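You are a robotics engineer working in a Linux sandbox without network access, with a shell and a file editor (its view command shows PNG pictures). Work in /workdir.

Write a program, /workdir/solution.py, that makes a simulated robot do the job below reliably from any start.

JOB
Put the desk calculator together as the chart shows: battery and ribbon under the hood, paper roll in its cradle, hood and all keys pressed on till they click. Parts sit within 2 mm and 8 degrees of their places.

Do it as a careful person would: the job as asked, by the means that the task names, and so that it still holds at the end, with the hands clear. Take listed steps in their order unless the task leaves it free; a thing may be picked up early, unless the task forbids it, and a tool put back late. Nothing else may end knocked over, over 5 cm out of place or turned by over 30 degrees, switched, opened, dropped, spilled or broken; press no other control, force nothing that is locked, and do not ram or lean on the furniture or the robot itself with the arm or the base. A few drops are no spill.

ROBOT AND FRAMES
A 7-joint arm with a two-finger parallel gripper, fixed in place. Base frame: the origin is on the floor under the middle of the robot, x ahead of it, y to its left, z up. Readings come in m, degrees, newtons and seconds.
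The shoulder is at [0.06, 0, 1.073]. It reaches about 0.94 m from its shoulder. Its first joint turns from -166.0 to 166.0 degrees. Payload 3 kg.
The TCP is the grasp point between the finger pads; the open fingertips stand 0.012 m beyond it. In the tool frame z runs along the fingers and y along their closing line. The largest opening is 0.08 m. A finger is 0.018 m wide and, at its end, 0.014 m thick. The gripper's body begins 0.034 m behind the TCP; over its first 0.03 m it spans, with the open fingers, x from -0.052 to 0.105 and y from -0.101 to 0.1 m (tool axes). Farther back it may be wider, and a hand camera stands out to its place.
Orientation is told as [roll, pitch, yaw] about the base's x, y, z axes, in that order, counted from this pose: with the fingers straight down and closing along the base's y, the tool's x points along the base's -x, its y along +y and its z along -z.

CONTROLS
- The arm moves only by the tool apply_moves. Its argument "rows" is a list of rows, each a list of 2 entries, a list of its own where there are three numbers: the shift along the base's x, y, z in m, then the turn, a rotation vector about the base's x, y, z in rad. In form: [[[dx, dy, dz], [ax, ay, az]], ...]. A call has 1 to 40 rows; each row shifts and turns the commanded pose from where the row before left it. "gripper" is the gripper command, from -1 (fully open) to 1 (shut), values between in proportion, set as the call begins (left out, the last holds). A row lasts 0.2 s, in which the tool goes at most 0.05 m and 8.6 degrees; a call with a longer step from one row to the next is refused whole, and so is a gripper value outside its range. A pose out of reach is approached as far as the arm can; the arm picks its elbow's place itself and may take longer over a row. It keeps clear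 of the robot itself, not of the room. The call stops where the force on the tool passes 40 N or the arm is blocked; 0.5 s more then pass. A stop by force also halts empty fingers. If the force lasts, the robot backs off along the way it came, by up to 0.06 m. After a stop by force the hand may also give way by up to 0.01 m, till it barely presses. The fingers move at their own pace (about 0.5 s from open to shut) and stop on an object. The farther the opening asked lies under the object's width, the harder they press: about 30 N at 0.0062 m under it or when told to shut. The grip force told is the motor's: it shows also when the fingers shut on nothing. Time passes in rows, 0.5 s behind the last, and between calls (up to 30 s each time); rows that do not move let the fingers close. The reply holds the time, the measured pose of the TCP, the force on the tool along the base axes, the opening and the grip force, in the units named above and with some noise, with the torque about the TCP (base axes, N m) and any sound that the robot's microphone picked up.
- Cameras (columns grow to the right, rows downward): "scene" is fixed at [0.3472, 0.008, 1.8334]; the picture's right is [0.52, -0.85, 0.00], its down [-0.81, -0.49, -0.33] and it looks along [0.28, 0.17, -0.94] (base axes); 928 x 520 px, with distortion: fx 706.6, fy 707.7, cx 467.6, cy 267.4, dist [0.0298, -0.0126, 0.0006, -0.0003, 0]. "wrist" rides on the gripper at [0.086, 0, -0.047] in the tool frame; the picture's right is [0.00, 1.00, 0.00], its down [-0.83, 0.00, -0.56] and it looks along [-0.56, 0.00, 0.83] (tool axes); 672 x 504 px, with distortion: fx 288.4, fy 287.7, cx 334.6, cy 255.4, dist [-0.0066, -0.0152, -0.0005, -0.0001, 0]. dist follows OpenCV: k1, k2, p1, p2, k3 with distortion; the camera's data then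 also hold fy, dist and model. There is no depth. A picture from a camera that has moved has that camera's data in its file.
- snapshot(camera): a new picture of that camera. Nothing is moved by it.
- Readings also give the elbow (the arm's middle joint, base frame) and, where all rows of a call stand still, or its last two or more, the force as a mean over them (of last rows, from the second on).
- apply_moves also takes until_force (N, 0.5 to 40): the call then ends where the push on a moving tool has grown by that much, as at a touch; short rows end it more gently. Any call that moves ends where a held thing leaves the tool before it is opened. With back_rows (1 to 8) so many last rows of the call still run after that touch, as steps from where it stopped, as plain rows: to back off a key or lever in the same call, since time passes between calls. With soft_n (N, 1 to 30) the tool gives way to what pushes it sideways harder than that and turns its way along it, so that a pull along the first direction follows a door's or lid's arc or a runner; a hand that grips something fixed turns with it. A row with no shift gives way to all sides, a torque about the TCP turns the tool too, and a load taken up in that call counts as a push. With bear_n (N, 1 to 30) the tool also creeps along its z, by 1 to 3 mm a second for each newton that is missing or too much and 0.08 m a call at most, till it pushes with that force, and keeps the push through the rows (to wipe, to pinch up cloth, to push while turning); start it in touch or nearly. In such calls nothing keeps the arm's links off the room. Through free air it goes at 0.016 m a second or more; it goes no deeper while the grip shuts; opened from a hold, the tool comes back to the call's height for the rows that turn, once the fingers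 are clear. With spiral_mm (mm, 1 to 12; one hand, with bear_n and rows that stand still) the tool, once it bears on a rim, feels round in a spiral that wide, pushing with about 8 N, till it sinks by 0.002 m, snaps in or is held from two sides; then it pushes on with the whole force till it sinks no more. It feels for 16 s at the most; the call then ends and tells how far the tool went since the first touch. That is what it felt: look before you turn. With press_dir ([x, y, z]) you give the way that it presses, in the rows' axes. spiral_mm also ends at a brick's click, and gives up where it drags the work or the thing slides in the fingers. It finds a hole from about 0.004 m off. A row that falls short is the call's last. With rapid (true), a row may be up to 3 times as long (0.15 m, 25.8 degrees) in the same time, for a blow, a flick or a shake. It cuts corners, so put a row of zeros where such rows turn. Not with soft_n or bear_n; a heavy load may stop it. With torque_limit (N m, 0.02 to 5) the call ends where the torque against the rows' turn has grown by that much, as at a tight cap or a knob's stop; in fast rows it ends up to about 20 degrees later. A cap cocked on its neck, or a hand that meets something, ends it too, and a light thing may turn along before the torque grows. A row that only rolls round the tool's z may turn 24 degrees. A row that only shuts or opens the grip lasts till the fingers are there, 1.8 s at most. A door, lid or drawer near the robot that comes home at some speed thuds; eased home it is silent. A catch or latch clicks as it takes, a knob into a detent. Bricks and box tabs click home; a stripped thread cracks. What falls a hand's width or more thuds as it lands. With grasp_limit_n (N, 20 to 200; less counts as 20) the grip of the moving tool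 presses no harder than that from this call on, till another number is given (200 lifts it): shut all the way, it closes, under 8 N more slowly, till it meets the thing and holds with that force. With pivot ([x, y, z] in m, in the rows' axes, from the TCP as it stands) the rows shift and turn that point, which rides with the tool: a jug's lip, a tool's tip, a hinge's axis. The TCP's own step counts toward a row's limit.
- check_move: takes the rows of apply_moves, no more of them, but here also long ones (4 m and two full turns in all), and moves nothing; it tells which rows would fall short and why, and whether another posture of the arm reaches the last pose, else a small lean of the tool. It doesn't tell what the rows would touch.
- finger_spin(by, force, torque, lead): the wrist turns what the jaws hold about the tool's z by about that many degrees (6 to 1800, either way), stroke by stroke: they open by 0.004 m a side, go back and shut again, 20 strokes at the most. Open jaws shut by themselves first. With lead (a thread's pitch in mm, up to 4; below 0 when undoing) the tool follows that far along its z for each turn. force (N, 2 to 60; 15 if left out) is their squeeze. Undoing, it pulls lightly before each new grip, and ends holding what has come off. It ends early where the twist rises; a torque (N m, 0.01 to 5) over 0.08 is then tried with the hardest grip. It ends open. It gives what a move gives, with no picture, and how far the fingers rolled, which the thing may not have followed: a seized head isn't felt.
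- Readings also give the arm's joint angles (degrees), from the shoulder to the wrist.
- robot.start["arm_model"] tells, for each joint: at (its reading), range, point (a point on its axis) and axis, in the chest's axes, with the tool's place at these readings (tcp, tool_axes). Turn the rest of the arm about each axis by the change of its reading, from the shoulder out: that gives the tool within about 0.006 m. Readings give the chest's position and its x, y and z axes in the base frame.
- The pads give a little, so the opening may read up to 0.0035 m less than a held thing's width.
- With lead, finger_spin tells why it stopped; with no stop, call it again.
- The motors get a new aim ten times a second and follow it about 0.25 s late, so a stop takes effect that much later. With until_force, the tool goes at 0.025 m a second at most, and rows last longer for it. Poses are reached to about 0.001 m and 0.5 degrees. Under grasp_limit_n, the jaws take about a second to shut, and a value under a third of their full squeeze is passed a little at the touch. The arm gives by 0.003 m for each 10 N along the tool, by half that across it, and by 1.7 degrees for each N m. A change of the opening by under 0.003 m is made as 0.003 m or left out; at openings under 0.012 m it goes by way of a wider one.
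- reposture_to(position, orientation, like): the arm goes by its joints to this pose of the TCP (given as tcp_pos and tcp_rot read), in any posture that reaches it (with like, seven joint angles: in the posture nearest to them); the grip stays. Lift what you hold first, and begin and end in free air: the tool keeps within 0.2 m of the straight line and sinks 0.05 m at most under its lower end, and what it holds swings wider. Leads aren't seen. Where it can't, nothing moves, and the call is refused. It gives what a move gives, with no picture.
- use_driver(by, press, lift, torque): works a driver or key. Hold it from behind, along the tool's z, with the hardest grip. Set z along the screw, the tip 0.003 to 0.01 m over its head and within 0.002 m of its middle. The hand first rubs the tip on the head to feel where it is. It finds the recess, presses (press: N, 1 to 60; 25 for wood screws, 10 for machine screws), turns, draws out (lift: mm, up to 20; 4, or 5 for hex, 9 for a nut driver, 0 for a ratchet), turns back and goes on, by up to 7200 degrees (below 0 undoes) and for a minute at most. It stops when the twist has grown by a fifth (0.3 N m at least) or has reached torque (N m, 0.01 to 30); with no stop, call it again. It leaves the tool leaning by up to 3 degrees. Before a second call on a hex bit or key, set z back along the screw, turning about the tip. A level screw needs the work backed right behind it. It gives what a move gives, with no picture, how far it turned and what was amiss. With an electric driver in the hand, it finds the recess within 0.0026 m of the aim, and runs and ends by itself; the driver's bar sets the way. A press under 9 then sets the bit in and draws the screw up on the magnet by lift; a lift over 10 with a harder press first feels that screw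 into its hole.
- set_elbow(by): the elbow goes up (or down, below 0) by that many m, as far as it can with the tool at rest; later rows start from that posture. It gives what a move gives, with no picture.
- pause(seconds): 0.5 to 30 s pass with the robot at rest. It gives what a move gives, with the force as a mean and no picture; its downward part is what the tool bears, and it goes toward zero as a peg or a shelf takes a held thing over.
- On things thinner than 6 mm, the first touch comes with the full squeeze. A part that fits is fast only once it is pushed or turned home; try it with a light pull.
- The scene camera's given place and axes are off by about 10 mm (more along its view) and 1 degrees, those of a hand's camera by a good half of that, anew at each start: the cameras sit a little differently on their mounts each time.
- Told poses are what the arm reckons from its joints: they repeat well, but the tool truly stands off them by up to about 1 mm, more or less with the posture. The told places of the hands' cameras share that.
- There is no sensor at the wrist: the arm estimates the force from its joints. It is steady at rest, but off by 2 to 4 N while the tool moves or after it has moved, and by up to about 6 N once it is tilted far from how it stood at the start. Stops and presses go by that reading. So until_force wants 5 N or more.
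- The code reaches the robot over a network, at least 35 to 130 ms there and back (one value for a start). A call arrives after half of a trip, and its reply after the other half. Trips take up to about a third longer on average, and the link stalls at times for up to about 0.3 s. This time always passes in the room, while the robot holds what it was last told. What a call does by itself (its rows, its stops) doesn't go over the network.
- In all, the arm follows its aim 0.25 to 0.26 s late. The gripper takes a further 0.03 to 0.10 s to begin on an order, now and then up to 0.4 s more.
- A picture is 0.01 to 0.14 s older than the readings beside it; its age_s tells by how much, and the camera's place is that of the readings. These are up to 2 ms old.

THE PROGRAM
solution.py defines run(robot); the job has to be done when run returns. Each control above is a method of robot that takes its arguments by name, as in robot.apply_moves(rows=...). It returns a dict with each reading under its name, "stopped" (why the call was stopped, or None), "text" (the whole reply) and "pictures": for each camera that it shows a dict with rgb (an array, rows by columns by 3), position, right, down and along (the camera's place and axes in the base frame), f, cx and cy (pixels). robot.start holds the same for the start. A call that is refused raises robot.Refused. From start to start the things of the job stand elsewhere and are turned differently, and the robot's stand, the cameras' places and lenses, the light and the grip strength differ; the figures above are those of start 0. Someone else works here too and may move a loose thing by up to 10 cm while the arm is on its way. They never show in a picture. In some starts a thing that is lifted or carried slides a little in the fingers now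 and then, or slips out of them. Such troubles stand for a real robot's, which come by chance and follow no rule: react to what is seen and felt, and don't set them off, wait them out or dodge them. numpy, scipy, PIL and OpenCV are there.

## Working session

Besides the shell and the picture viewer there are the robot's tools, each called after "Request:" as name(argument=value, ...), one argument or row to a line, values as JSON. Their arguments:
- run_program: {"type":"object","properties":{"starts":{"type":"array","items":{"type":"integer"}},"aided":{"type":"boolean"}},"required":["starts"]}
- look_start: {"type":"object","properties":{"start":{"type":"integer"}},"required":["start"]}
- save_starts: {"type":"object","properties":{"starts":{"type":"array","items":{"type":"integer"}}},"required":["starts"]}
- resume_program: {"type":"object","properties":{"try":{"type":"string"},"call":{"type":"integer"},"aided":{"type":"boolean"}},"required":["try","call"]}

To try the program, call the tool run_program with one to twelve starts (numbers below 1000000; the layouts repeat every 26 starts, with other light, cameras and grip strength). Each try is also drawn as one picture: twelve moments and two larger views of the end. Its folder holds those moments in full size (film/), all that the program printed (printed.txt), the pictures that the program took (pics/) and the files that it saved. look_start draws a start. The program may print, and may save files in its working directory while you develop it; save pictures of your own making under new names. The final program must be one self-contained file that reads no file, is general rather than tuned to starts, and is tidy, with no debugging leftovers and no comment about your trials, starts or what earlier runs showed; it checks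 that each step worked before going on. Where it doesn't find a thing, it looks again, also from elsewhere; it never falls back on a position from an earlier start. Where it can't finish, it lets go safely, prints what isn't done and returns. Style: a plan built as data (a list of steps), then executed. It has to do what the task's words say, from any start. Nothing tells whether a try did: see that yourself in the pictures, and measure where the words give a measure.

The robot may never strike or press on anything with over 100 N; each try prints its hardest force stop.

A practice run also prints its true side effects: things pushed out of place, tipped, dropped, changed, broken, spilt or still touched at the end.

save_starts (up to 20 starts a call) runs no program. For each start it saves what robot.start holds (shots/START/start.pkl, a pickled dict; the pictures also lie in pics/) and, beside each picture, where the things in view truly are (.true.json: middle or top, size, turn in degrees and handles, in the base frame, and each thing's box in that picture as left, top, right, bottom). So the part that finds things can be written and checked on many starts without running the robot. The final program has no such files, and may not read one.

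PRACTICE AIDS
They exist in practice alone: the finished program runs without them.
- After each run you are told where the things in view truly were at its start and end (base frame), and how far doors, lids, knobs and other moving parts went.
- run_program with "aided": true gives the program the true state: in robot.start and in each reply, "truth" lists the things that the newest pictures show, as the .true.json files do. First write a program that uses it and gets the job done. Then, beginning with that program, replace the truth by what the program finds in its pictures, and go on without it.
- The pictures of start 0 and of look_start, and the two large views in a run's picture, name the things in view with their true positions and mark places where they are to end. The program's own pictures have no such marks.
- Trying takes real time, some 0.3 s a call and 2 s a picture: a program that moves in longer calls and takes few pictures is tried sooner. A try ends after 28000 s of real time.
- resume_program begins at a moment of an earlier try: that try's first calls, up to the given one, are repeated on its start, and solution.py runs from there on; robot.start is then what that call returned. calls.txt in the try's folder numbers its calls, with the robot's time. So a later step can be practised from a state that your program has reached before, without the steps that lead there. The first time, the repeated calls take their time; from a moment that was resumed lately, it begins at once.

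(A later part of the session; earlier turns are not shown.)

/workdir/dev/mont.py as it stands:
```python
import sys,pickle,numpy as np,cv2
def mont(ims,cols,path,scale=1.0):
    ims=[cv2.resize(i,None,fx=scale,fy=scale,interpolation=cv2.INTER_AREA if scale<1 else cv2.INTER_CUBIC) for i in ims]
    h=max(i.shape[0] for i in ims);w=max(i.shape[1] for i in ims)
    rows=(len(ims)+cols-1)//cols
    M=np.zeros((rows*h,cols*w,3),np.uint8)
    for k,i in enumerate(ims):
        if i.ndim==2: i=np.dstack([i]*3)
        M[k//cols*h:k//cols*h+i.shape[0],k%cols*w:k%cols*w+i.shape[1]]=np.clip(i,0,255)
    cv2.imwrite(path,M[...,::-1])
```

```bash
cd /workdir; cat src/50_arm.py src/60_desk.py
```

```text
# ---------------------------------------------------------------- the arm

REST = [[0.0, 0.0, 0.0], [0.0, 0.0, 0.0]]


class Trouble(Exception):
    """A step did not go as planned."""


def azimuth(point):
    return np.degrees(np.arctan2(point[1] - SHOULDER[1], point[0] - SHOULDER[0]))


def hand_at(point, yaw, pitch=0.0):
    """A tool pose with the fingers down, then leant about their closing line."""
    return pose(*point, yaw, pitch) @ FINGERS_DOWN


def lean_of(tool):
    """The rotation vector that tips the fingers from straight down to where they point."""
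    return unit(np.cross(-UP, tool[:3, 2])) * np.arccos(np.clip(-tool[2, 2], -1, 1))


def heading(tool):
    return yaw_of(twist(np.r_[0, 0, 0, -lean_of(tool)]) @ tool)


def wrist_turn(tool):
    """The tool's heading counted from the arm's own direction, within the last joint's sweep."""
    return (heading(tool) - azimuth(tool[:3, 3]) + 135) % 360 - 135


def reachable(tool):
    flange = carry(tool, [0, 0, -0.207]) - SHOULDER
    sideways = unit(flange - tool[:3, 2] * (flange @ tool[:3, 2]))
    return 0.24 < np.linalg.norm(flange - 0.088 * sideways) < 0.712 and -105 < wrist_turn(tool) < 195


def way(start, goal, stride=0.04):
    """Tool poses on the straight line to the goal, turning the way that the wrist allows."""
    swing = (azimuth(goal[:3, 3]) - azimuth(start[:3, 3]) + 180) % 360 - 180
    turn = wrist_turn(goal) - wrist_turn(start) + swing
    first, last = np.r_[start[:3, 3], lean_of(start)], np.r_[goal[:3, 3], lean_of(goal)]
    shift, tip = np.linalg.norm((last - first).reshape(2, 3), axis=1)
    count = int(max(shift / stride, np.hypot(turn, np.degrees(tip)) / 7.5)) + 1
    return [twist(first + (last - first) * s) @ hand_at((0, 0, 0), heading(start) + turn * s)
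            for s in np.arange(1, count + 1) / count]


class Arm:
    """The robot's controls, in terms of tool poses; aim is the pose that the robot was last told."""

    def __init__(self, robot):
        self.robot, self.state, self.mount, self.clicks = robot, robot.start, np.eye(4), 0
        self.aim = self.tool

    @property
    def tool(self):
        result = pose(*self.state["tcp_pos"])
        result[:3, :3] = Rotation.from_euler("xyz", self.state["tcp_rot"], degrees=True).as_matrix()
        return result @ FINGERS_DOWN

    @property
    def opening(self):
        return self.state["width"]

    @property
    def push(self):
        return self.state.get("mean force", self.state["force"])[2]

    def follow(self, path, opening=None, **options):
        """One call of the robot, with a row for each pose; gives why it was stopped, if it was."""
        rows = [[(there[:3, 3] - here[:3, 3]).tolist(), Rotation.from_matrix(there[:3, :3] @ here[:3, :3].T).as_rotvec().tolist()]
                if there is not here else REST for here, there in zip([self.aim, *path], path)]
        if opening is not None:
            options["gripper"] = float(np.clip(1 - 2 * opening / FULL_OPENING, -1, 1))
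        try:
            self.state = self.robot.apply_moves(rows=rows, **options)
        except self.robot.Refused as refusal:
            raise Trouble(f"a move was refused: {refusal}")
        self.clicks += any(sound in str(self.state.get("heard", "")) for sound in ("snap", "click"))
        stopped = self.state["stopped"]
        if not stopped:
            self.aim = path[-1]
        elif "row's line" in stopped:
            nearest = min(path, key=lambda there: np.linalg.norm(there[:3, 3] - self.tool[:3, 3]))
            self.aim = raised(nearest, self.tool[2, 3] - nearest[2, 3])
        else:
            self.aim = self.tool
        return stopped

    def path(self, goals, stride):
        poses = [self.aim]
        for goal in goals:
            if np.abs(goal - poses[-1]).max() > 1e-5:
                poses += way(poses[-1], goal, stride)
        return poses[1:] or poses

    def move(self, *goals, opening=None, stride=0.04, settle=1):
        """Go through the poses in free air and come to rest."""
        path = self.path(goals, stride)
        path += path[-1:] * settle
        for first in range(0, len(path), 40):
            stopped = self.follow(path[first:first + 40], opening)
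            if stopped:
                raise Trouble(f"a move was stopped: {stopped}")
        error = untwist(inv(self.aim) @ self.tool)
        if np.linalg.norm(error[:3]) > 4 * MM:
            self.aim = self.tool
            raise Trouble("the arm fell short of a pose")
        self.aim = self.aim @ twist(0.2 * error)

    def feel(self, goal, force=7.0, stride=3 * MM):
        """Go gently to the pose, or till something is touched; gives the height that is left."""
        path = self.path([goal], stride)[:39]
        self.follow(path + path[-1:], until_force=force)
        return self.tool[2, 3] - goal[2, 3]

    def bear_down(self, depth):
        path = self.path([raised(self.aim, -depth)], 1.1 * MM)
        return self.follow(path + path[-1:] * 2)

    def set_opening(self, opening):
        self.follow([self.aim], opening)

    def look(self):
        data = self.robot.snapshot(camera="wrist")["pictures"]["wrist"]
        hand = finger_boxes(self.opening + 1 * MM) + HAND_BODY[:1]
        return Picture(data, self.mount, [box.at(self.tool) for box in hand])

    def overview(self):
        return Picture(self.robot.snapshot(camera="scene")["pictures"]["scene"])

# ---------------------------------------------------------------- what is where, and how the hand fits in

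GOOD_SCORE = 0.66
BODY_POINTS = np.concatenate([box.points(12 * MM) for box in HAND_BODY])


@lru_cache(maxsize=None)
def hand_points(opening_mm):
    return np.concatenate([BODY_POINTS] + [box.points(5 * MM) for box in finger_boxes(opening_mm * MM)])


def hand(tool, opening):
    """Points on the surface of the hand."""
    return carry(tool, hand_points(round(opening / MM)))


@dataclass
class Grip:
    """The tool's pose in a part's frame; a true grip leaves the part as it lay and serves to seat it."""
    tool: np.ndarray
    cost: float
    true: bool

    def width(self, part):
        points = carry(inv(self.tool), part.skin)
        return 2 * np.abs(points[(np.abs(points[:, 0]) < 11 * MM) & (points[:, 2] < FINGERTIP), 1]).max()


@lru_cache(maxsize=None)
def grips_of(part):
    """All the ways to take a part, the plainest first."""
    grips = []
    for side, skew, pitch, roll, slide in product((0, 90, 180, 270), (0, -15, 15, -30, 30, 45),
                                                  (0, -10, 10, -20, 20, -30, 30, -35, 35, -40, 40, -45, 45),
                                                  (0, -10, 10, -18, 18), (0, -1, 1)):
        axis = side // 90 % 2
        depth, length, across = part.depths[axis], part.size[axis], part.size[1 - axis]
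        if across < FULL_OPENING - 10 * MM:
            tool = (pose(yaw=side) @ pose(slide * 0.25 * length, 0, part.height - depth / 2, skew, pitch, roll)
                    @ FINGERS_DOWN @ pose(z=depth / 2 - FINGERTIP))
            cost = abs(pitch) + 1.5 * abs(skew) + 3 * abs(roll) + 25 * abs(slide) + across / (8 * MM)
            grips.append(Grip(tool, cost, skew == roll == 0 and side % 180 in part.closings))
    return sorted(grips, key=lambda grip: grip.cost)


class Desk:
    """The places of the calculator, the chart and the parts."""

    def __init__(self):
        self.calculator = self.chart = self.strewn = None
        self.lying, self.seated = {}, []

    @property
    def level(self):
        return self.calculator[2, 3]

    def seat(self, part):
        return self.calculator @ part.seat

    def fitted(self):
        """The seated parts, in the calculator's frame."""
        return [part.box.at(part.seat) for part in self.seated]

    def fixtures(self):
        boxes = [box.at(self.calculator) for box in (DECK, BAY, DISPLAY, CRADLE, *self.fitted())]
        return boxes + [CHART.at(self.chart)]

    def things(self, without=None):
        return self.fixtures() + [part.box.at(frame) for part, frame in self.lying.items() if part is not without]

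    def clearance(self, points, without=None):
        """How far the points stay from everything that stands on the desk, up to 3 cm."""
        least, low, high = 0.03, points.min(0), points.max(0)
        for box in self.things(without) + [STEMS.at(self.calculator)]:
            corners = box.corners()
            if (corners.min(0) < high + least).all() and (corners.max(0) > low - least).all():
                near = points[points[:, 2] < corners[:, 2].max() + least]
                least = min(least, box.distance(near).min(initial=least))
        return least

    def notice(self, pictures):
        """Update the loose parts from pictures; gives those that were seen."""
        loose, covers = [part for part in PARTS if part not in self.seated], self.fixtures()
        proposals = [sighting for picture in pictures for sighting in propose(picture, loose, covers, self.level)]
        seen, tried = {}, []
        for guess in sorted(proposals, key=lambda sighting: -sighting.score):
            taken = any(part.box.at(found.frame).distance(raised(guess.frame, 5 * MM)[:3, 3]) < 5 * MM
                        for part, found in seen.items())
            before = [frame for part, frame in tried if part is guess.part]
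            if (guess.score < 0.72 or guess.part in seen or taken or len(before) >= 2 + len(pictures) // 3
                    or any(apart(frame, guess.frame) < 4 * MM for frame in before)):
                continue
            tried.append((guess.part, guess.frame))
            found = examine(pictures, guess.part, guess.frame, covers)
            if found.part in loose and found.score > (seen[found.part].score if found.part in seen else GOOD_SCORE):
                seen[found.part] = found
        for part, found in seen.items():
            self.record(part, found.frame)
        return seen

    def record(self, part, frame):
        """Note where a part lies, and forget whatever was thought to lie there."""
        box = part.box.at(frame)
        self.lying = {other: place for other, place in self.lying.items()
                      if box.distance(raised(place, 5 * MM)[:3, 3]) > 2 * MM}
        self.lying[part] = frame

    def settle(self, part, planned, tolerance):
        """Whether a part still lies as was planned for; one without print is counted the same way round."""
        if not part.printed:
            self.lying[part] = min((self.lying[part] @ pose(yaw=turn) for turn in part.turns),
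                                   key=lambda frame: tilt_and_turn(frame, planned))
        return apart(self.lying[part], planned) < tolerance and tilt_and_turn(self.lying[part], planned) < 8

    def release_pose(self, part, tool_on_part, width):
        """The lowest pose of the tool over the seat at which the fingers can open, if there is one."""
        for turn in (0,) if part.printed else part.turns:
            tool = self.seat(part) @ pose(yaw=turn) @ tool_on_part
            if reachable(tool) and reachable(raised(tool, 0.04)):
                for height in np.arange(part.rest, part.let_go - 0.4 * MM, 0.5 * MM):
                    if self.clearance(hand(raised(tool, height), width + 6 * MM), part) > 0.6 * MM:
                        return raised(tool, height)
        return None

    def opening_for(self, part, frame, grip):
        """The opening with which the fingers pass the part and its neighbours, and the room that is left."""
        tool, width = frame @ grip.tool, grip.width(part)
        for opening in (width + 12 * MM, width + 6 * MM):
            points = hand(tool, opening)
            if opening > FULL_OPENING or points[:, 2].min() < self.level + 2 * MM:
                continue
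            room = self.clearance(points, part)
            if (room > (opening - width) / 3 or opening < width + 7 * MM) and \
                    part.box.at(frame).distance(carry(tool, BODY_POINTS)).min() > 2 * MM:
                return opening, room
        return None, -1.0

    def choose_grip(self, part, frame, for_seating):
        """The plainest grip that the arm reaches and that touches nothing else, with its opening."""
        best, best_cost = None, np.inf
        for grip in grips_of(part):
            if grip.cost >= best_cost:
                break
            tool = frame @ grip.tool
            if for_seating and not grip.true or not (reachable(tool) and reachable(raised(tool, 0.05))):
                continue
            opening, room = self.opening_for(part, frame, grip)
            if room < 1 * MM:
                continue
            cost = grip.cost + 4 * max(0, 5 - room / MM)
            if for_seating:
                release = self.release_pose(part, grip.tool, grip.width(part))
                if release is None:
                    continue
                cost += (release[2, 3] - (self.seat(part) @ grip.tool)[2, 3]) / MM
            if cost < best_cost:
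                best, best_cost = (grip, opening), cost
        return best

    def free_place(self, part, frame, tool_on_part, opening):
        """A pose among the strewn parts at which the held part can be put down and taken for seating."""
        corners = self.strewn.points
        spots = grid(*[np.arange(low, high, 0.015) for low, high in zip(corners.min(0), corners.max(0))])
        spots = spots[self.strewn.find_simplex(spots) >= 0]
        room = np.min([box.distance(np.c_[spots, np.full(len(spots), self.level + 5 * MM)]) for box in self.things(part)], 0)
        far = np.linalg.norm(spots - SHOULDER[:2], axis=1)
        cost = np.linalg.norm(spots - frame[:2, 3], axis=1) + 4 * np.maximum(far - 0.74, 0) \
            + 6 * np.maximum(part.size[:2].max() / 2 + 0.03 - room, 0)
        fallback = None
        for spot, turn in product(spots[np.argsort(cost)[:60]], (0, 30, -30, 60, -60, 90, -90, 135, -135, 180)):
            place = pose(*spot, self.level, turn) @ pose(*-frame[:2, 3], -self.level) @ frame
            tool = place @ tool_on_part
            if reachable(tool) and self.clearance(np.r_[hand(tool, opening), carry(place, part.skin)], part) > 6 * MM:
                fallback = place if fallback is None else fallback
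                if self.choose_grip(part, place, True):
                    return place
        if fallback is None:
            raise Trouble(f"there is no room to put down the {part.name}")
        return fallback

    def route(self, start, goal, points, without=None):
        """Up, across and down, as low as lets the given points of the hand and its load pass everything."""
        for height in max(start[2, 3], goal[2, 3]) + np.arange(0, 0.2, 0.012):
            first, last = raised(start, height - start[2, 3]), raised(goal, height - goal[2, 3])
            swept = np.concatenate([carry(tool, points) for tool in way(first, last, 0.02)])
            if swept[:, 2].min() > self.level + 10 * MM and self.clearance(swept, without) > 9 * MM:
                break
        return [first, last, goal]
```

```bash
cd /workdir; cat src/70_job.py; cat dev/hooks.py
```

```text
# ---------------------------------------------------------------- the steps

# The hand's turn, height, pitch and shift towards the robot in the views that tell how its camera sits.
CALIBRATION_VIEWS = [(0, 0.15, 0, 0), (-75, 0.14, 0, 0), (-30, 0.11, 0, 0), (0, 0.13, 20, 0.05),
                     (75, 0.14, 0, 0), (150, 0.15, 0, 0), (0, 0.12, -15, 0)]
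# Where the hand stands to look over the desk, along and before the foot of the chart.
STATIONS = [(-0.42, -0.08), (-0.42, -0.2), (-0.28, -0.2), (-0.28, -0.08), (-0.1, -0.26),
            (0.1, -0.2), (0.1, -0.08), (0.25, -0.08), (0.25, -0.2), (0.38, -0.2), (0.38, -0.08)]


def within_reach(point, radius=0.78):
    offset = point[:2] - SHOULDER[:2]
    return np.r_[SHOULDER[:2] + offset * min(1, radius / np.linalg.norm(offset)), point[2]]


class Job:
    """The actions that the plan is made of."""

    def __init__(self, robot):
        self.arm, self.desk = Arm(robot), Desk()
        self.held = self.tool_on_part = self.scene = self.in_scene = None

    # ---- getting to know the desk

    def spot_calculator(self, picture, near, reach, step, yaws, covers=()):
        image, pattern = blurred(picture.rgb[..., 0], 1.5), calculator_pattern(self.desk.fitted())
        _, frame = search(picture, image, pattern, near, reach, step, yaws, covers)
        score, frame = polish([picture], [image], pattern, frame, covers)
        return frame if score > 0.6 else None

    def find_calculator(self):
        arm = self.arm
        self.scene = arm.overview()
        self.in_scene = self.spot_calculator(self.scene, np.array([0.3, 0.2, NOMINAL_DESK]), 0.7, 0.007, range(0, 360, 8))
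        if self.in_scene is None:
            raise Trouble("the calculator is not in the scene camera's view")
        middle = self.in_scene[:3, 3]
        arm.move(hand_at(carry(pose(*middle, azimuth(middle)), [-0.05, 0, 0.26]), azimuth(middle)))
        picture = arm.look()
        frame = self.spot_calculator(picture, middle, 0.15, 0.005, range(0, 360, 6))
        if frame is None:
            raise Trouble("the calculator is not under the hand")
        self.desk.calculator = fit_calculator([picture], frame)[0]

    def calibrate(self):
        arm, desk, pictures, frames = self.arm, self.desk, [], []
        bearing = azimuth(desk.calculator[:3, 3])
        for turn, height, pitch, back in CALIBRATION_VIEWS:
            above = pose(*carry(desk.calculator, [-0.02, -0.04, height]), bearing + turn)
            arm.move(hand_at(carry(above, [-back, 0, 0]), bearing + turn, pitch), settle=2)
            picture = arm.look()
            frame = self.spot_calculator(picture, desk.calculator[:3, 3], 0.04, 0.003, yaw_of(desk.calculator) + np.array([-2, 0, 2]))
            if frame is None:
                continue
            pictures.append(picture)
            frames.append(fit_calculator([picture], frame, reaches=(16, 8, 4, 2))[0])
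            if len(pictures) >= 3:
                arm.mount, desk.calculator, spread = fit_mount(pictures, frames, arm.mount)
                frames = [fit_calculator([view], desk.calculator)[0] for view in pictures]
        if len(pictures) < 5 or spread > 0.5:
            raise Trouble("the views of the calculator do not agree")
        self.find_chart(pictures)

    def find_chart(self, pictures):
        """Find the chart in the scene picture, then exactly in those of the hand."""
        middle, pattern = self.in_scene[:3, 3], chart_pattern()
        image = blurred(self.scene.rgb[..., 2], 3)
        _, frame = search(self.scene, image, pattern, middle, 0.45, 0.012, azimuth(middle) + np.arange(-180, 1, 6))
        _, frame = polish([self.scene], [image], pattern, frame)
        frame = pose(*(self.desk.calculator[:3, 3] - middle)) @ frame
        score, exact = polish(pictures, [blurred(picture.rgb[..., 2], 4) for picture in pictures], pattern, frame)
        self.desk.chart = exact if score > 0.6 and apart(exact, frame) < 0.04 else frame

    def survey(self, wanted=None):
        """Look over the desk, from other sides too if parts are missing."""
        desk = self.desk
        missing = {wanted} if wanted else set(PARTS)
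        for turn, height in ((0, 0.17), (170, 0.14), (85, 0.14)):
            pictures = []
            for x, y in STATIONS:
                point = within_reach(carry(desk.chart, [x, y - (0.1 if turn else 0), height]))
                self.travel(hand_at(point, azimuth(point) + turn), FULL_OPENING)
                pictures.append(self.arm.look())
            missing -= set(desk.notice(pictures))
            if not missing:
                break
        if desk.strewn is None and len(desk.lying) > 3:
            desk.strewn = Delaunay([frame[:2, 3] for frame in desk.lying.values()])
        if desk.strewn is None or wanted in missing:
            raise Trouble("parts could not be found")

    def check_calculator(self, picture):
        """Follow the calculator as the hand sees it from here."""
        desk = self.desk
        covers = [self.held.box.at(self.arm.tool @ inv(self.tool_on_part))] if self.held else []
        covers += [part.box.at(frame) for part, frame in desk.lying.items()]
        frame, share, hits = fit_calculator([picture], desk.calculator, desk.fitted(), covers, reaches=(4, 2))
        if share > 0.6 and hits > 25:
            desk.calculator = frame

    # ---- handling

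    def travel(self, goal, opening=None):
        arm, part = self.arm, self.held
        points = hand(np.eye(4), max(arm.opening, opening or 0))
        if part:
            points = np.r_[points, carry(inv(self.tool_on_part), part.skin)]
        arm.move(*self.desk.route(arm.aim, goal, points, part), opening=opening, stride=0.025 if part else 0.045, settle=2)

    def rise(self, height):
        self.arm.move(raised(self.arm.aim, height))

    def find(self, part):
        """Look for a part round the place where it was last, then all over the desk."""
        desk = self.desk
        last = desk.lying.pop(part, None)
        for turn, ahead in ((0, 0.0), (170, 0.0), (85, 0.03)) if last is not None else ():
            point = within_reach(np.r_[last[:2, 3], desk.level + 0.18])
            self.travel(hand_at(point, azimuth(point) + turn), FULL_OPENING)
            if part in desk.notice([self.arm.look()]):
                return
        self.survey(part)

    def plan_grip(self, part):
        frame = self.desk.lying[part]
        choice = self.desk.choose_grip(part, frame, True) or self.desk.choose_grip(part, frame, False)
        if choice is None:
            raise Trouble(f"the hand cannot get at the {part.name}")
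        return choice

    def lookout(self, tool, opening):
        """A pose over the tool's from which the camera looks nearly straight down on what it is to grip."""
        for ahead in (0.06, 0.03):
            above = pose(*-ahead * unit(tool[:2, 0]), 0.1) @ tool
            if reachable(above) and self.desk.clearance(hand(above, opening)) > 0.02 and tilt_of(tool @ FINGERS_DOWN) < 25:
                return above
        return raised(tool, 0.1)

    def approach(self, part):
        """Bring the open hand over the part, looking at it from high and from low; gives the grip."""
        arm, desk = self.arm, self.desk
        for _ in range(6):
            if part not in desk.lying:
                self.find(part)
            grip, opening = self.plan_grip(part)
            planned = desk.lying[part]
            self.travel(self.lookout(planned @ grip.tool, opening), opening)
            high = arm.look()
            if part not in desk.notice([high]):
                self.find(part)
            elif desk.settle(part, planned, 5 * MM):
                planned = desk.lying[part]
                self.travel(raised(planned @ grip.tool, part.depths[1] + 0.025))
                low = arm.look()
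                found = examine([high, low], part, planned, desk.things(part))
                alone = examine([low], part, found.frame, desk.things(part))
                if found.score > GOOD_SCORE and found.part not in desk.seated and apart(alone.frame, found.frame) < 2 * MM:
                    desk.record(found.part, found.frame)
                    if found.part is part and desk.settle(part, planned, 3 * MM):
                        return grip
        raise Trouble(f"the {part.name} could not be made out")

    def pick(self, part):
        arm, desk = self.arm, self.desk
        grip = self.approach(part)
        frame = pose(*desk.lying[part][:3, 3], yaw_of(desk.lying[part]))
        goal = frame @ grip.tool
        arm.move(raised(goal, part.depths[1] + 0.012), settle=0)
        if arm.feel(goal, stride=4 * MM) > 2 * MM:
            raise Trouble(f"the fingers met something beside the {part.name}")
        arm.set_opening(0)
        if not part.size[:2].min() - 4 * MM < arm.opening < grip.width(part) + 4 * MM:
            arm.set_opening(grip.width(part) + 8 * MM)
            raise Trouble(f"the fingers missed the {part.name}")
        offset = (inv(arm.tool) @ goal)[:3, 3] * [1, 0, 1]
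        self.held, self.tool_on_part, self.origin = part, grip.tool @ pose(*-offset), desk.lying.pop(part)
        return grip

    def set_down(self):
        """Put the held part on a free spot of the desk."""
        arm, desk, part = self.arm, self.desk, self.held
        opening = min(arm.opening + 10 * MM, FULL_OPENING)
        place = desk.free_place(part, self.origin, self.tool_on_part, opening)
        goal = place @ self.tool_on_part
        self.travel(raised(goal, 0.012))
        arm.feel(raised(goal, -0.5 * MM), force=6, stride=2 * MM)
        self.let_go(opening)
        desk.record(part, place)
        self.rise(0.04)

    def let_go(self, opening):
        self.arm.set_opening(opening)
        self.held = None

    def slide(self, picture):
        """How far the held part has slid in the fingers, across the camera's view."""
        part, expected = self.held, self.arm.tool @ inv(self.tool_on_part)
        axes = np.abs(self.tool_on_part[:3, :3])
        leeway = np.r_[axes @ [1 * MM, 0.3 * MM, 3 * MM], axes @ [0.01, 0.1, 0.01]]
        frame, share = fit_part([picture], part, expected, leeway=leeway, reaches=(10, 5, 2))
        rays = unit(carry(expected, part.hull) - picture.eye)
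        moved = carry(frame, part.hull) - carry(expected, part.hull)
        return np.linalg.norm(np.cross(moved, rays), axis=1).mean() if share > 0.6 else 0.0

    def height_over_seat(self):
        return (self.arm.tool @ inv(self.tool_on_part))[2, 3] - self.desk.seat(self.held)[2, 3]

    def insert(self, part):
        """Carry the part over its seat, let the seat guide it in, and let go."""
        arm, desk = self.arm, self.desk
        width = arm.opening + 1 * MM
        goal = desk.release_pose(part, self.tool_on_part, width)
        on_calculator = inv(desk.calculator) @ goal
        lift = part.entry - (goal @ inv(self.tool_on_part))[2, 3] + desk.seat(part)[2, 3]
        self.travel(raised(goal, lift + 0.015))
        picture = arm.look()
        self.check_calculator(picture)
        if self.slide(picture) > part.play:
            raise Trouble(f"the {part.name} slid in the fingers")
        goal = desk.calculator @ on_calculator
        arm.move(raised(goal, lift + 4 * MM), settle=0)
        for _ in range(3):
            if arm.feel(goal, force=8, stride=1.5 * MM) < 1 * MM:
                break
            goal[:2, 3] = arm.tool[:2, 3]
        if self.height_over_seat() > part.let_go:
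            raise Trouble(f"the {part.name} does not go in")
        self.let_go(width + 6 * MM)

    def press(self, part):
        """Push on the part with the shut fingers, till it clicks if it is one that does."""
        arm, clicks = self.arm, self.arm.clicks
        home = hand_at(raised(self.desk.seat(part), part.height + FINGERTIP)[:3, 3], heading(arm.aim))
        arm.move(raised(arm.aim, max(part.depths) + 7 * MM), raised(home, part.let_go + 4 * MM), settle=0)
        arm.set_opening(0)
        arm.feel(raised(home, -2 * MM), force=6, stride=2 * MM)
        for _ in range(8):
            if arm.clicks > clicks or arm.push > part.firmness - 3:
                break
            arm.bear_down(np.clip((part.firmness - arm.push) / 3, 1, 3) * MM)
        left = arm.tool[2, 3] - home[2, 3]
        if left > 2 * MM or part.clicks and arm.clicks == clicks:
            raise Trouble(f"the {part.name} did not go home")

    def inspect(self, part):
        desk = self.desk
        self.arm.move(raised(self.arm.aim, 0.055), settle=2)
        picture = self.arm.look()
        leeway = np.array([0.005, 0.005, 0.0005, 0.02, 0.02, 0.1])
        return fit_part([picture], part, desk.seat(part), desk.fixtures(), leeway)

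    def install(self, part):
        for _ in range(3):
            grip = self.pick(part)
            if grip.true and self.desk.release_pose(part, self.tool_on_part, self.arm.opening + 1 * MM) is not None:
                break
            self.set_down()
        else:
            raise Trouble(f"no grip was found from which the {part.name} can be seated")
        self.insert(part)
        if part.firmness:
            self.press(part)
        self.inspect(part)
        self.desk.seated.append(part)

    def recover(self):
        """Get clear after trouble, with nothing in the hand."""
        arm, desk = self.arm, self.desk
        if self.held and arm.opening < 5 * MM:
            desk.lying[self.held] = pose(*arm.tool[:2, 3], desk.level, yaw_of(self.origin))
            lost, self.held = self.held, None
            self.find(lost)
        else:
            self.rise(0.03)
            if self.held:
                self.set_down()

    def withdraw(self):
        self.arm.move(raised(self.arm.aim, max(0, NOMINAL_DESK + 0.2 - self.arm.aim[2, 3])), opening=FULL_OPENING)


# ---------------------------------------------------------------- the plan


def run(robot):
    job = Job(robot)
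    plan = [(job.find_calculator,), (job.calibrate,), (job.survey,)] + [(job.install, part) for part in PARTS] + [(job.withdraw,)]
    for action, *arguments in plan:
        for attempt in range(3):
            try:
                if attempt:
                    job.recover()
                action(*arguments)
                break
            except Trouble as trouble:
                print(trouble)
        else:
            try:
                job.recover()
            except Trouble as trouble:
                print(trouble)

# ======== dev hooks
import pickle,time,traceback,functools
LOG=[];OUT=open('dev.txt','w');JOB=[None];T0=time.time();CALLS=[0]
def say(*a):
    print(*a,file=OUT,flush=True)
def fp(F,ref=None):
    if F is None: return 'None'
    if ref is not None: F=inv(ref)@F
    r=Rotation.from_matrix(F[:3,:3]).as_euler('xyz',degrees=True)
    return '[%.2f %.2f %.2f | %.1f %.1f %.1f]'%(*F[:3,3]*1e3,*r)
def calc():
    j=JOB[0]; return j.desk.calculator if j is not None and j.desk.calculator is not None else np.eye(4)
_send=Arm.follow
def send(self,rows,opening=None,**o):
    r=_send(self,rows,opening,**o); s=self.state; CALLS[0]+=1
    e=(inv(calc())@self.tool-inv(calc())@rows[-1])[:3,3]*1e3
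    say('   #%d t%.0f n%d'%(CALLS[0],s['time_s'],len(rows)),'' if opening is None else 'op%.0f'%(opening*1e3),'uf' if o else '',fp(self.tool@FINGERS_DOWN,calc()),'e(%.1f %.1f %.1f)'%tuple(e),'w%.1f'%(s['width']*1e3),'F(%.0f %.0f %.0f)'%tuple(s.get('mean force',s['force'])),s.get('heard',''),'TOUCH' if r and "row's line" in r else r or '')
    return r
Arm.follow=send
def look(self):
    data=self.robot.snapshot(camera="wrist"); CALLS[0]+=1
    j=JOB[0]; d=dict(data['pictures']['wrist']); rgb=d.pop('rgb')
    LOG.append(dict(data=d,jpg=cv2.imencode('.png',np.asarray(rgb))[1],tool=self.tool,opening=self.opening,truth=data.get('truth'),tag='/'.join(STACK),mount=self.mount,calc=j.desk.calculator,held=j.held and j.held.name,hold=j.tool_on_part,seated=[p.name for p in j.desk.seated],lying={p.name:f for p,f in j.desk.lying.items()}))
    say('   #%d look %d'%(CALLS[0],len(LOG)-1))
    hand = finger_boxes(self.opening + 1 * MM) + HAND_BODY[:1]
    return Picture(data['pictures']['wrist'], self.mount, [box.at(self.tool) for box in hand])
Arm.look=look
_ov=Arm.overview
def overview(self):
    CALLS[0]+=1; return _ov(self)
Arm.overview=overview
STACK=[]
def wrap(cls,name,show=None,stack=True):
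    f=getattr(cls,name)
    @functools.wraps(f)
    def g(self,*a,**k):
        if cls is Job: JOB[0]=self
        label=name+''.join(':'+x.name for x in a if isinstance(x,Part))
        if stack: STACK.append(label); say(' '*len(STACK)+label,'real %.0f'%(time.time()-T0))
        try:
            r=f(self,*a,**k)
            if show: say('     ->',name,show(self,r,*a))
            return r
        except Trouble as t:
            say('     TROUBLE',label,t); raise
        finally:
            if stack: STACK.pop()
    setattr(cls,name,g)
for n in ('find_calculator','survey','install','set_down','insert','press','withdraw','approach','recover','find','inspect'):
    if hasattr(Job,n): wrap(Job,n)
wrap(Job,'calibrate',lambda j,r:(np.round(untwist(j.arm.mount)*[1e3,1e3,1e3,57.3,57.3,57.3],2),fp(j.desk.calculator),fp(j.desk.chart,j.desk.calculator)))
wrap(Job,'pick',lambda j,r,*a:fp(j.tool_on_part@FINGERS_DOWN)+' from '+fp(j.origin))
wrap(Job,'plan_grip',lambda j,r,*a:(fp(r[0].tool@FINGERS_DOWN),r[0].true,round(r[1]*1e3)),False)
wrap(Job,'slide',lambda j,r,*a:'%.2f'%(r*1e3),False)
wrap(Desk,'notice',lambda d,r,*a:' '.join('%s:%.2f'%(p.name,s.score) for p,s in r.items()),False)
INN=[0]
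_n=Desk.notice
def notice(self,p):
    INN[0]=1
    try: return _n(self,p)
    finally: INN[0]=0
Desk.notice=notice
def wrapf(name,show):
    f=globals()[name]
    def g(*a,**k):
        r=f(*a,**k); t=show(r,*a)
        if t: say('     ->',name,t)
        return r
    globals()[name]=g
wrapf('fit_calculator',lambda r,p,s,*a:None if 'calibrate' in STACK else (fp(r[0],s),round(r[1],2),r[2]))
wrapf('fit_mount',lambda r,*a:'%.2f'%r[2])
wrapf('examine',lambda r,p,part,f,c:(r.part.name,round(r.score,2),fp(r.frame,f)) if STACK[-1][:4]=='appr' and not INN[0] else None)
wrapf('fit_part',lambda r,p,part,f,*a:(fp(r[0],f),round(r[1],2),round(print_match(p,part,r[0]),2)) if STACK and STACK[-1].split(':')[0] in('insert','install','inspect') else None)
_run=run
def run(robot):
    try: _run(robot)
    except Exception: say(traceback.format_exc()); print(traceback.format_exc()[-600:])
    j=JOB[0]
    pickle.dump(dict(log=LOG,mount=j.arm.mount,calc=j.desk.calculator,chart=j.desk.chart),open('log.pkl','wb'))
    print('seated',len(j.desk.seated),'real %.0f'%(time.time()-T0))
```

```bash
cd /workdir; ls runs runs/010_start0; grep -n "TROUBLE" runs/010_start0/dev.txt runs/010_start13/dev.txt | awk -F'TROUBLE' '{print $1,$2}' | head -50; cat dev/lib.py dev/v3.py
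```

```text
runs:
002_start1
004_start9
005_start9
006_start9
007_start13
007_start9
008_start9
009_start9
010_start0
010_start13

runs/010_start0:
calls.txt
dev.txt
film
film.png
log.pkl
pics
printed.txt
solution.py
runs/010_start0/dev.txt:63:       pick:battery the fingers met something beside the battery
runs/010_start0/dev.txt:64:       install:battery the fingers met something beside the battery
runs/010_start0/dev.txt:198:       insert:hood the hood does not go in
runs/010_start0/dev.txt:199:       install:hood the hood does not go in
runs/010_start0/dev.txt:244:       insert:hood the hood slid in the fingers
runs/010_start0/dev.txt:245:       install:hood the hood slid in the fingers
runs/010_start0/dev.txt:292:       approach:hood the hood could not be made out
runs/010_start0/dev.txt:293:       pick:hood the hood could not be made out
runs/010_start0/dev.txt:294:       install:hood the hood could not be made out
runs/010_start0/dev.txt:389:       insert:8 the 8 does not go in
runs/010_start0/dev.txt:390:       install:8 the 8 does not go in
runs/010_start0/dev.txt:511:       plan_grip:4 the hand cannot get at the 4
runs/010_start0/dev.txt:512:       approach:4 the hand cannot get at the 4
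runs/010_start0/dev.txt:513:       pick:4 the hand cannot get at the 4
runs/010_start0/dev.txt:514:       install:4 the hand cannot get at the 4
runs/010_start0/dev.txt:520:       plan_grip:4 the hand cannot get at the 4
runs/010_start0/dev.txt:521:       approach:4 the hand cannot get at the 4
runs/010_start0/dev.txt:522:       pick:4 the hand cannot get at the 4
runs/010_start0/dev.txt:523:       install:4 the hand cannot get at the 4
runs/010_start0/dev.txt:529:       plan_grip:4 the hand cannot get at the 4
runs/010_start0/dev.txt:530:       approach:4 the hand cannot get at the 4
runs/010_start0/dev.txt:531:       pick:4 the hand cannot get at the 4
runs/010_start0/dev.txt:532:       install:4 the hand cannot get at the 4
runs/010_start0/dev.txt:662:       insert:1 the 1 slid in the fingers
runs/010_start0/dev.txt:663:       install:1 the 1 slid in the fingers
runs/010_start13/dev.txt:209:       approach:hood the hood could not be made out
runs/010_start13/dev.txt:210:       pick:hood the hood could not be made out
runs/010_start13/dev.txt:211:       install:hood the hood could not be made out
runs/010_start13/dev.txt:265:       approach:hood the hood could not be made out
runs/010_start13/dev.txt:266:       pick:hood the hood could not be made out
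runs/010_start13/dev.txt:267:       install:hood the hood could not be made out
runs/010_start13/dev.txt:321:       approach:hood the hood could not be made out
runs/010_start13/dev.txt:322:       pick:hood the hood could not be made out
runs/010_start13/dev.txt:323:       install:hood the hood could not be made out
runs/010_start13/dev.txt:628:       insert:ST the ST does not go in
runs/010_start13/dev.txt:629:       install:ST the ST does not go in
runs/010_start13/dev.txt:768:       insert:3 the 3 does not go in
runs/010_start13/dev.txt:769:       install:3 the 3 does not go in
import glob,sys,pickle,json,time
sys.path.insert(0,'/workdir/dev')
for _f in sorted(glob.glob('/workdir/src/*.py')): exec(compile(open(_f).read(),_f,'exec'))
from mont import mont
def truth(i):
    T={}
    for c in ('scene','wrist'):
        for t in json.load(open(f'/workdir/shots/{i%26}/pics/000_{c}.true.json'))['things']: T[t['name']]=t
    return T
def tpose(t): return pose(*t['centre'][:2],t['foot_top_z'][0],t['yaw'])
def load(run,lazy=False):
    D=pickle.load(open(f'/workdir/runs/{run}/log.pkl','rb'))
    for e in D['log']:
        if 'jpg' in e: e['data']['rgb']=cv2.imdecode(e['jpg'],1)
        if lazy: continue
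        e['pic']=Picture(e['data'],e.get('mount',D['mount']) if e['tag'] not in('first','cal','calibrate','find_calculator') else D['mount'],[b.at(e['tool']) for b in finger_boxes(e['opening']+MM)+HAND_BODY[:1]])
    return D
def rect(P,F,xr,yr,z,res,image=None):
    xs=np.arange(xr[0],xr[1]+1e-9,res); ys=np.arange(yr[1],yr[0]-1e-9,-res)
    X=carry(F,np.stack(np.broadcast_arrays(xs[None,:],ys[:,None],z),-1)*MM)
    uv=P.project(X).astype(np.float32)
    return cv2.remap(P.rgb if image is None else image,uv[...,0],uv[...,1],cv2.INTER_CUBIC)
NAMES={'battery':'block battery','ribbon':'ribbon cassette','roll':'calculator paper roll','hood':'hood','7':'seven keycap','8':'eight keycap','9':'nine keycap','C':'clear keycap','4':'four keycap','5':'five keycap','6':'six keycap','ST':'subtotal keycap','1':'one keycap','2':'two keycap','3':'three keycap','ADD':'add keycap','0':'zero keycap','00':'double'}
def err(F,t,part):
    G=tpose(t)
    if part.name=='battery': G=G@pose(0,-0.00175)
    d=inv(G)@F
    return '(%.1f %.1f %.1f %.0f)'%(*d[:3,3]*1e3,yaw_of(d)) if np.linalg.norm(d[:3,3])<0.01 else 'far'
PART={p.name:p for p in PARTS}

def pic(e,mount=None): return Picture(e['data'],e['mount'] if mount is None else mount,[b.at(e['tool']) for b in finger_boxes(e['opening']+MM)+HAND_BODY[:1]])
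def fp(F,ref=None):
    if F is None: return 'None'
    if ref is not None: F=inv(ref)@F
    r=Rotation.from_matrix(F[:3,:3]).as_euler('xyz',degrees=True)
    return '[%.2f %.2f %.2f | %.1f %.1f %.1f]'%(*F[:3,3]*1e3,*r)
exec(open('dev/lib.py').read())
D=load(sys.argv[1]); idx=eval(sys.argv[2])
ims=[]
for i in idx:
    im=D['log'][i]['data']['rgb'].copy(); cv2.putText(im,'%d %s'%(i,D['log'][i]['tag'][-26:]),(5,20),0,0.7,(0,255,0),2); ims.append(im)
mont(ims,int(sys.argv[3]) if len(sys.argv)>3 else 3,'/tmp/a.png',float(sys.argv[4]) if len(sys.argv)>4 else 0.75)
```

```bash
cd /workdir; awk '/install:hood/{f=1} /install:roll/{f=0} f' runs/010_start0/dev.txt | cut -c1-190 | head -110
```

```text
 install:hood real 194
  pick:hood real 194
   approach:hood real 194
     -> plan_grip ('[0.00 0.00 24.70 | 0.0 0.0 -90.0]', True, 63)
   #107 t170 n10 op63  [356.28 -24.56 125.26 | -0.3 0.1 97.2] e(-0.3 -0.3 0.0) w62.6 F(-1 1 0)  
   #108 look 33
     -> notice 0:0.99 2:0.94 4:0.92 hood:0.77 8:0.93
   #109 t173 n5   [355.81 -19.91 64.26 | -0.2 0.3 97.2] e(-0.5 -0.1 0.3) w62.6 F(1 -1 0)  
   #110 look 34
     -> examine ('hood', 0.74, '[0.10 -1.80 0.34 | 0.0 -0.1 -0.1]')
     -> examine ('hood', 0.75, '[0.04 0.03 0.10 | -0.0 -0.0 -0.0]')
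   #111 t174 n1   [355.74 -17.88 51.65 | -0.2 0.3 97.2] e(-0.3 0.2 0.3) w62.6 F(-0 0 1)  
   #112 t176 n8  uf [355.55 -18.69 24.96 | -0.2 0.3 97.2] e(-0.5 -0.6 -0.4) w62.6 F(-0 0 2)  
   #113 t178 n1 op0  [355.55 -18.69 24.96 | -0.1 0.3 97.2] e(-0.5 -0.6 -0.4) w51.1 F(-0 0 3)  
     -> pick [0.00 0.53 24.32 | 0.0 0.0 -90.0] from [855.25 -19.61 780.88 | 0.0 -0.1 142.1]
  insert:hood real 206
   #114 t182 n18   [64.87 -40.03 83.00 | 0.1 -0.0 90.1] e(-0.1 0.5 -0.3) w51.1 F(-1 1 -0)  
   #115 look 35
     -> fit_calculator ('[-0.16 -0.34 0.15 | -0.0 0.0 -0.0]', 0.8, 52)
     -> fit_part ('[0.07 0.83 -1.28 | 1.1 -0.2 0.6]', 0.53, np.float64(-0.11))
     -> slide 0.00
   #116 t183 n1   [64.89 -40.53 72.77 | -0.0 -0.0 90.2] e(-0.1 -0.0 0.4) w51.1 F(0 0 0)  
   #117 t185 n9  uf [65.25 -39.62 66.67 | -0.0 -0.1 90.2] e(0.2 0.9 5.3) w51.1 F(-1 -0 1)  TOUCH
   #118 t187 n5  uf [65.32 -39.13 65.07 | -0.1 -0.5 90.1] e(0.1 0.5 3.7) w51.1 F(-0 -0 -0)  TOUCH
   #119 t188 n4  uf [65.18 -38.85 64.37 | -0.1 -0.6 90.1] e(-0.1 0.3 3.0) w51.1 F(0 1 2)  TOUCH
     TROUBLE insert:hood the hood does not go in
     TROUBLE install:hood the hood does not go in
 recover real 224
   #120 t189 n2   [65.29 -38.95 94.47 | -0.0 -0.5 90.1] e(0.2 0.9 0.1) w51.1 F(1 -1 -2)  
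  set_down real 225
   #121 t194 n18   [388.91 -61.71 36.78 | -0.1 -0.3 97.6] e(0.5 1.2 -0.2) w51.1 F(-0 -0 1)  
   #122 t196 n8  uf [388.98 -61.51 27.78 | -0.1 0.2 97.6] e(0.6 1.4 3.3) w51.1 F(-0 0 6)  
   #123 t197 n1 op61  [388.77 -61.44 27.68 | -0.1 0.3 97.6] e(0.4 1.5 3.2) w61.2 F(-0 0 1)  
   #124 t198 n3   [389.16 -61.96 64.88 | -0.3 -0.2 97.6] e(0.8 0.9 0.4) w61.2 F(0 0 -0)  
 install:hood real 237
  pick:hood real 237
   approach:hood real 237
     -> plan_grip ('[0.00 0.00 24.70 | 0.0 0.0 -90.0]', True, 63)
   #125 t200 n5 op63  [388.69 -60.89 125.38 | 0.1 -0.5 97.1] e(0.4 1.4 0.0) w61.2 F(0 0 1)  
   #126 look 36
     -> notice 0:0.87 8:0.90 hood:0.92 2:0.96 4:0.86
     -> plan_grip ('[0.00 0.00 24.70 | 0.0 0.0 -90.0]', True, 63)
   #127 t202 n4 op63  [390.26 -67.53 124.99 | 0.1 -0.5 97.6] e(-0.1 1.1 -0.3) w61.2 F(0 -0 0)  
   #128 look 37
     -> notice hood:0.79 0:0.99 8:0.88 2:0.94 4:0.96
     -> plan_grip ('[0.00 0.00 24.70 | 0.0 0.0 -90.0]', True, 63)
   #129 t205 n4 op63  [389.68 -63.01 125.08 | 0.2 -0.0 97.6] e(0.2 0.0 -0.1) w61.2 F(-0 -1 -1)  
   #130 look 38
     -> notice hood:0.75 4:0.88 0:0.99 8:0.92 2:0.94
   #131 t207 n5   [389.94 -61.60 64.08 | 0.2 -0.0 97.5] e(0.5 0.6 -0.1) w61.2 F(-1 -0 0)  
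   #132 look 39
     -> examine ('hood', 0.82, '[0.07 4.27 -0.01 | 0.1 -0.1 -0.0]')
     -> examine ('hood', 0.92, '[0.03 2.71 0.04 | -0.0 -0.0 -0.1]')
     -> plan_grip ('[0.00 0.00 24.70 | 0.0 0.0 -90.0]', True, 63)
   #133 t209 n5 op63  [389.61 -61.80 124.78 | -0.2 0.2 97.6] e(0.2 0.3 -0.4) w61.2 F(-1 -1 -1)  
   #134 look 40
     -> notice 2:0.96 0:0.95 hood:0.79 8:0.93 4:0.89
   #135 t211 n5   [389.45 -62.95 64.08 | -0.2 0.2 97.5] e(-0.2 -0.1 -0.1) w61.2 F(-1 1 -1)  
   #136 look 41
     -> examine ('hood', 0.73, '[0.07 -0.06 0.12 | 0.0 -0.0 -0.2]')
     -> examine ('hood', 0.75, '[0.01 -1.59 0.09 | -0.0 -0.0 -0.1]')
   #137 t212 n1   [389.74 -62.11 51.88 | -0.2 0.1 97.5] e(0.2 0.7 0.6) w61.2 F(0 -1 0)  
   #138 t215 n8  uf [389.27 -62.93 25.58 | -0.2 0.2 97.5] e(-0.3 -0.1 0.3) w61.2 F(-1 0 1)  
   #139 t216 n1 op0  [389.20 -62.86 25.18 | -0.2 0.2 97.5] e(-0.4 -0.0 -0.1) w51.1 F(-0 0 1)  
     -> pick [-0.00 -0.01 24.56 | 0.0 0.0 -90.0] from [846.81 -75.15 780.84 | 0.0 -0.0 142.3]
  insert:hood real 260
   #140 t221 n20   [64.46 -39.81 83.37 | -0.0 -0.1 90.5] e(-0.5 0.1 -0.2) w51.1 F(-0 1 0)  
   #141 look 42
     -> fit_calculator ('[0.23 0.22 -0.05 | 0.0 -0.0 -0.0]', 0.77, 50)
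     -> fit_part ('[-0.28 2.50 -0.92 | 0.8 -0.2 0.3]', 0.69, np.float64(-0.08))
     -> slide 2.36
     TROUBLE insert:hood the hood slid in the fingers
     TROUBLE install:hood the hood slid in the fingers
 recover real 268
   #142 t222 n2   [64.44 -39.88 113.31 | -0.0 -0.1 90.5] e(-0.2 0.2 -0.3) w51.1 F(-1 -0 -1)  
  set_down real 269
   #143 t226 n19   [388.15 -62.97 36.62 | -0.2 0.1 97.5] e(0.0 -0.6 -0.6) w51.1 F(-1 -0 1)  
   #144 t229 n8  uf [388.37 -62.77 25.22 | -0.2 0.1 97.5] e(0.3 -0.4 0.5) w51.1 F(1 -0 2)  
   #145 t230 n1 op61  [388.16 -62.56 24.12 | 0.1 -0.0 97.6] e(0.0 -0.2 -0.6) w61.2 F(-0 -0 2)  
   #146 t231 n3   [388.20 -62.72 64.42 | 0.1 -0.0 97.5] e(0.1 -0.4 -0.3) w61.2 F(0 0 -1)  
 install:hood real 281
  pick:hood real 281
   approach:hood real 281
     -> plan_grip ('[0.00 0.00 24.70 | 0.0 0.0 -90.0]', True, 63)
   #147 t232 n5 op63  [388.08 -62.71 125.22 | 0.1 -0.0 97.6] e(0.0 -0.5 -0.1) w61.2 F(-1 1 -2)  
   #148 look 43
     -> notice 4:0.81 2:0.95 hood:0.77 0:0.91 8:0.89
   #149 t235 n5   [389.19 -63.71 64.02 | 0.1 -0.0 97.5] e(0.2 -0.2 -0.1) w61.2 F(0 -1 -1)  
   #150 look 44
     -> examine ('hood', 0.77, '[0.06 2.39 0.05 | 0.0 -0.1 -0.0]')
     -> examine ('hood', 0.9, '[0.05 2.83 0.22 | 0.0 0.0 0.0]')
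     -> plan_grip ('[0.00 0.00 24.70 | 0.0 0.0 -90.0]', True, 63)
   #151 t237 n5 op63  [389.28 -63.20 125.22 | 0.1 -0.0 97.6] e(0.3 0.2 0.1) w61.2 F(-0 -1 -1)  
   #152 look 45
     -> notice 0:0.99 hood:0.75 8:0.91 2:0.97 4:0.90
   #153 t239 n5   [389.19 -62.29 63.72 | 0.1 -0.0 97.5] e(0.3 -0.3 -0.5) w61.2 F(-0 1 1)  
   #154 look 46
     -> examine ('hood', 0.85, '[-0.04 4.91 -0.44 | 0.2 -0.0 -0.1]')
     -> examine ('hood', 0.9, '[-0.04 1.90 0.35 | -0.1 0.0 -0.0]')
     -> plan_grip ('[0.00 0.00 24.70 | 0.0 0.0 -90.0]', True, 63)
   #155 t241 n5 op63  [389.58 -67.16 124.43 | 0.2 0.4 97.5] e(0.1 -0.4 -0.3) w61.2 F(0 -0 -1)  
   #156 look 47
     -> notice 0:0.97 4:0.86 hood:0.75 8:0.89 2:0.97
     -> plan_grip ('[0.00 0.00 24.70 | 0.0 0.0 -90.0]', True, 63)
   #157 t244 n4 op63  [388.64 -61.15 124.62 | 0.1 -0.0 97.6] e(-0.1 0.1 -0.7) w61.2 F(1 -1 0)  
   #158 look 48
     -> notice 0:0.87 hood:0.92 8:0.88 4:0.90 2:0.96
     -> plan_grip ('[0.00 0.00 24.70 | 0.0 0.0 -90.0]', True, 63)
   #159 t246 n4 op63  [389.30 -67.86 124.73 | 0.1 -0.0 97.6] e(-0.3 0.4 -0.5) w61.2 F(0 2 -0)  
   #160 look 49
```

```bash
cd /workdir; python3 dev/v3.py 010_start0 "[33,34,35,36,39,42]" 3 0.9; sed -n 150,215p runs/010_start13/dev.txt | cut -c1-170 | head -40
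```

```text
   #103 t166 n2   [64.09 -13.02 71.51 | -0.1 -0.1 89.9] e(-0.8 -0.0 -0.6) w36.0 F(1 -1 -1)  
   #104 t168 n1 op0  [64.24 -13.02 71.61 | -0.1 -0.2 89.9] e(-0.5 -0.0 -0.4) w0.0 F(1 -1 -1)  
   #105 t169 n5  uf [64.53 -12.59 66.31 | -0.1 -0.1 89.9] e(-0.4 0.4 2.2) w0.0 F(1 -2 -0)  TOUCH
   #106 t171 n5   [64.60 -12.52 66.21 | -0.1 -0.1 89.9] e(-0.3 0.5 2.9) w0.0 F(-1 -2 7)  
  inspect:ribbon real 210
   #107 t172 n4   [64.37 -12.95 118.11 | -0.1 -0.1 89.9] e(-0.4 0.1 -0.2) w0.0 F(-0 -2 -0)  
   #108 look 39
     -> fit_part ('[0.26 -0.64 -0.01 | -0.4 -0.2 -0.6]', 0.51, np.float64(0.85))
 install:hood real 214
  pick:hood real 214
   approach:hood real 214
     -> plan_grip ('[-0.87 0.00 24.62 | -10.0 0.0 90.0]', False, 65)
   #109 t176 n11 op65  [388.56 64.45 125.49 | -10.0 -0.3 129.9] e(0.2 -0.3 0.0) w65.2 F(1 -1 -0)  
   #110 look 40
     -> notice 4:0.81 6:0.88
    find:hood real 219
   #111 t181 n16 op80  [410.91 4.93 180.72 | 0.0 -0.2 41.6] e(0.4 0.7 0.0) w80.0 F(-0 -2 0)  
   #112 look 41
     -> notice 8:0.83 hood:0.96 4:0.97
     -> plan_grip ('[0.87 -0.00 24.62 | 10.0 0.0 90.0]', False, 65)
   #113 t186 n17 op65  [466.95 -28.11 125.02 | 10.1 -0.2 -50.1] e(0.7 -0.3 -0.5) w64.8 F(0 -1 -1)  
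   #114 look 42
     -> notice 8:0.92 4:0.95
    find:hood real 230
   #115 t191 n17 op80  [411.76 3.24 180.82 | -0.3 -0.2 41.6] e(0.5 -0.2 0.1) w80.0 F(-1 -0 0)  
   #116 look 43
     -> notice 8:0.84 hood:0.98 4:0.96
     -> plan_grip ('[0.87 -0.00 24.62 | 10.0 0.0 90.0]', False, 65)
   #117 t196 n17 op65  [466.67 -27.55 125.62 | 9.9 -0.1 -50.0] e(0.7 0.6 0.0) w64.8 F(-1 -2 0)  
   #118 look 44
     -> notice 8:0.88 4:0.96
    find:hood real 241
   #119 t201 n17 op80  [411.83 3.59 180.82 | -0.2 -0.3 41.8] e(0.6 0.2 0.1) w80.0 F(0 -1 -1)  
   #120 look 45
     -> notice 8:0.82 hood:0.96 4:0.97
     -> plan_grip ('[0.87 -0.00 24.62 | 10.0 0.0 90.0]', False, 65)
   #121 t206 n17 op65  [467.24 -27.55 125.12 | 10.3 -0.1 -50.1] e(1.1 0.4 -0.4) w64.8 F(1 -1 0)  
   #122 look 46
     -> notice 8:0.87 4:0.94
    find:hood real 252
```

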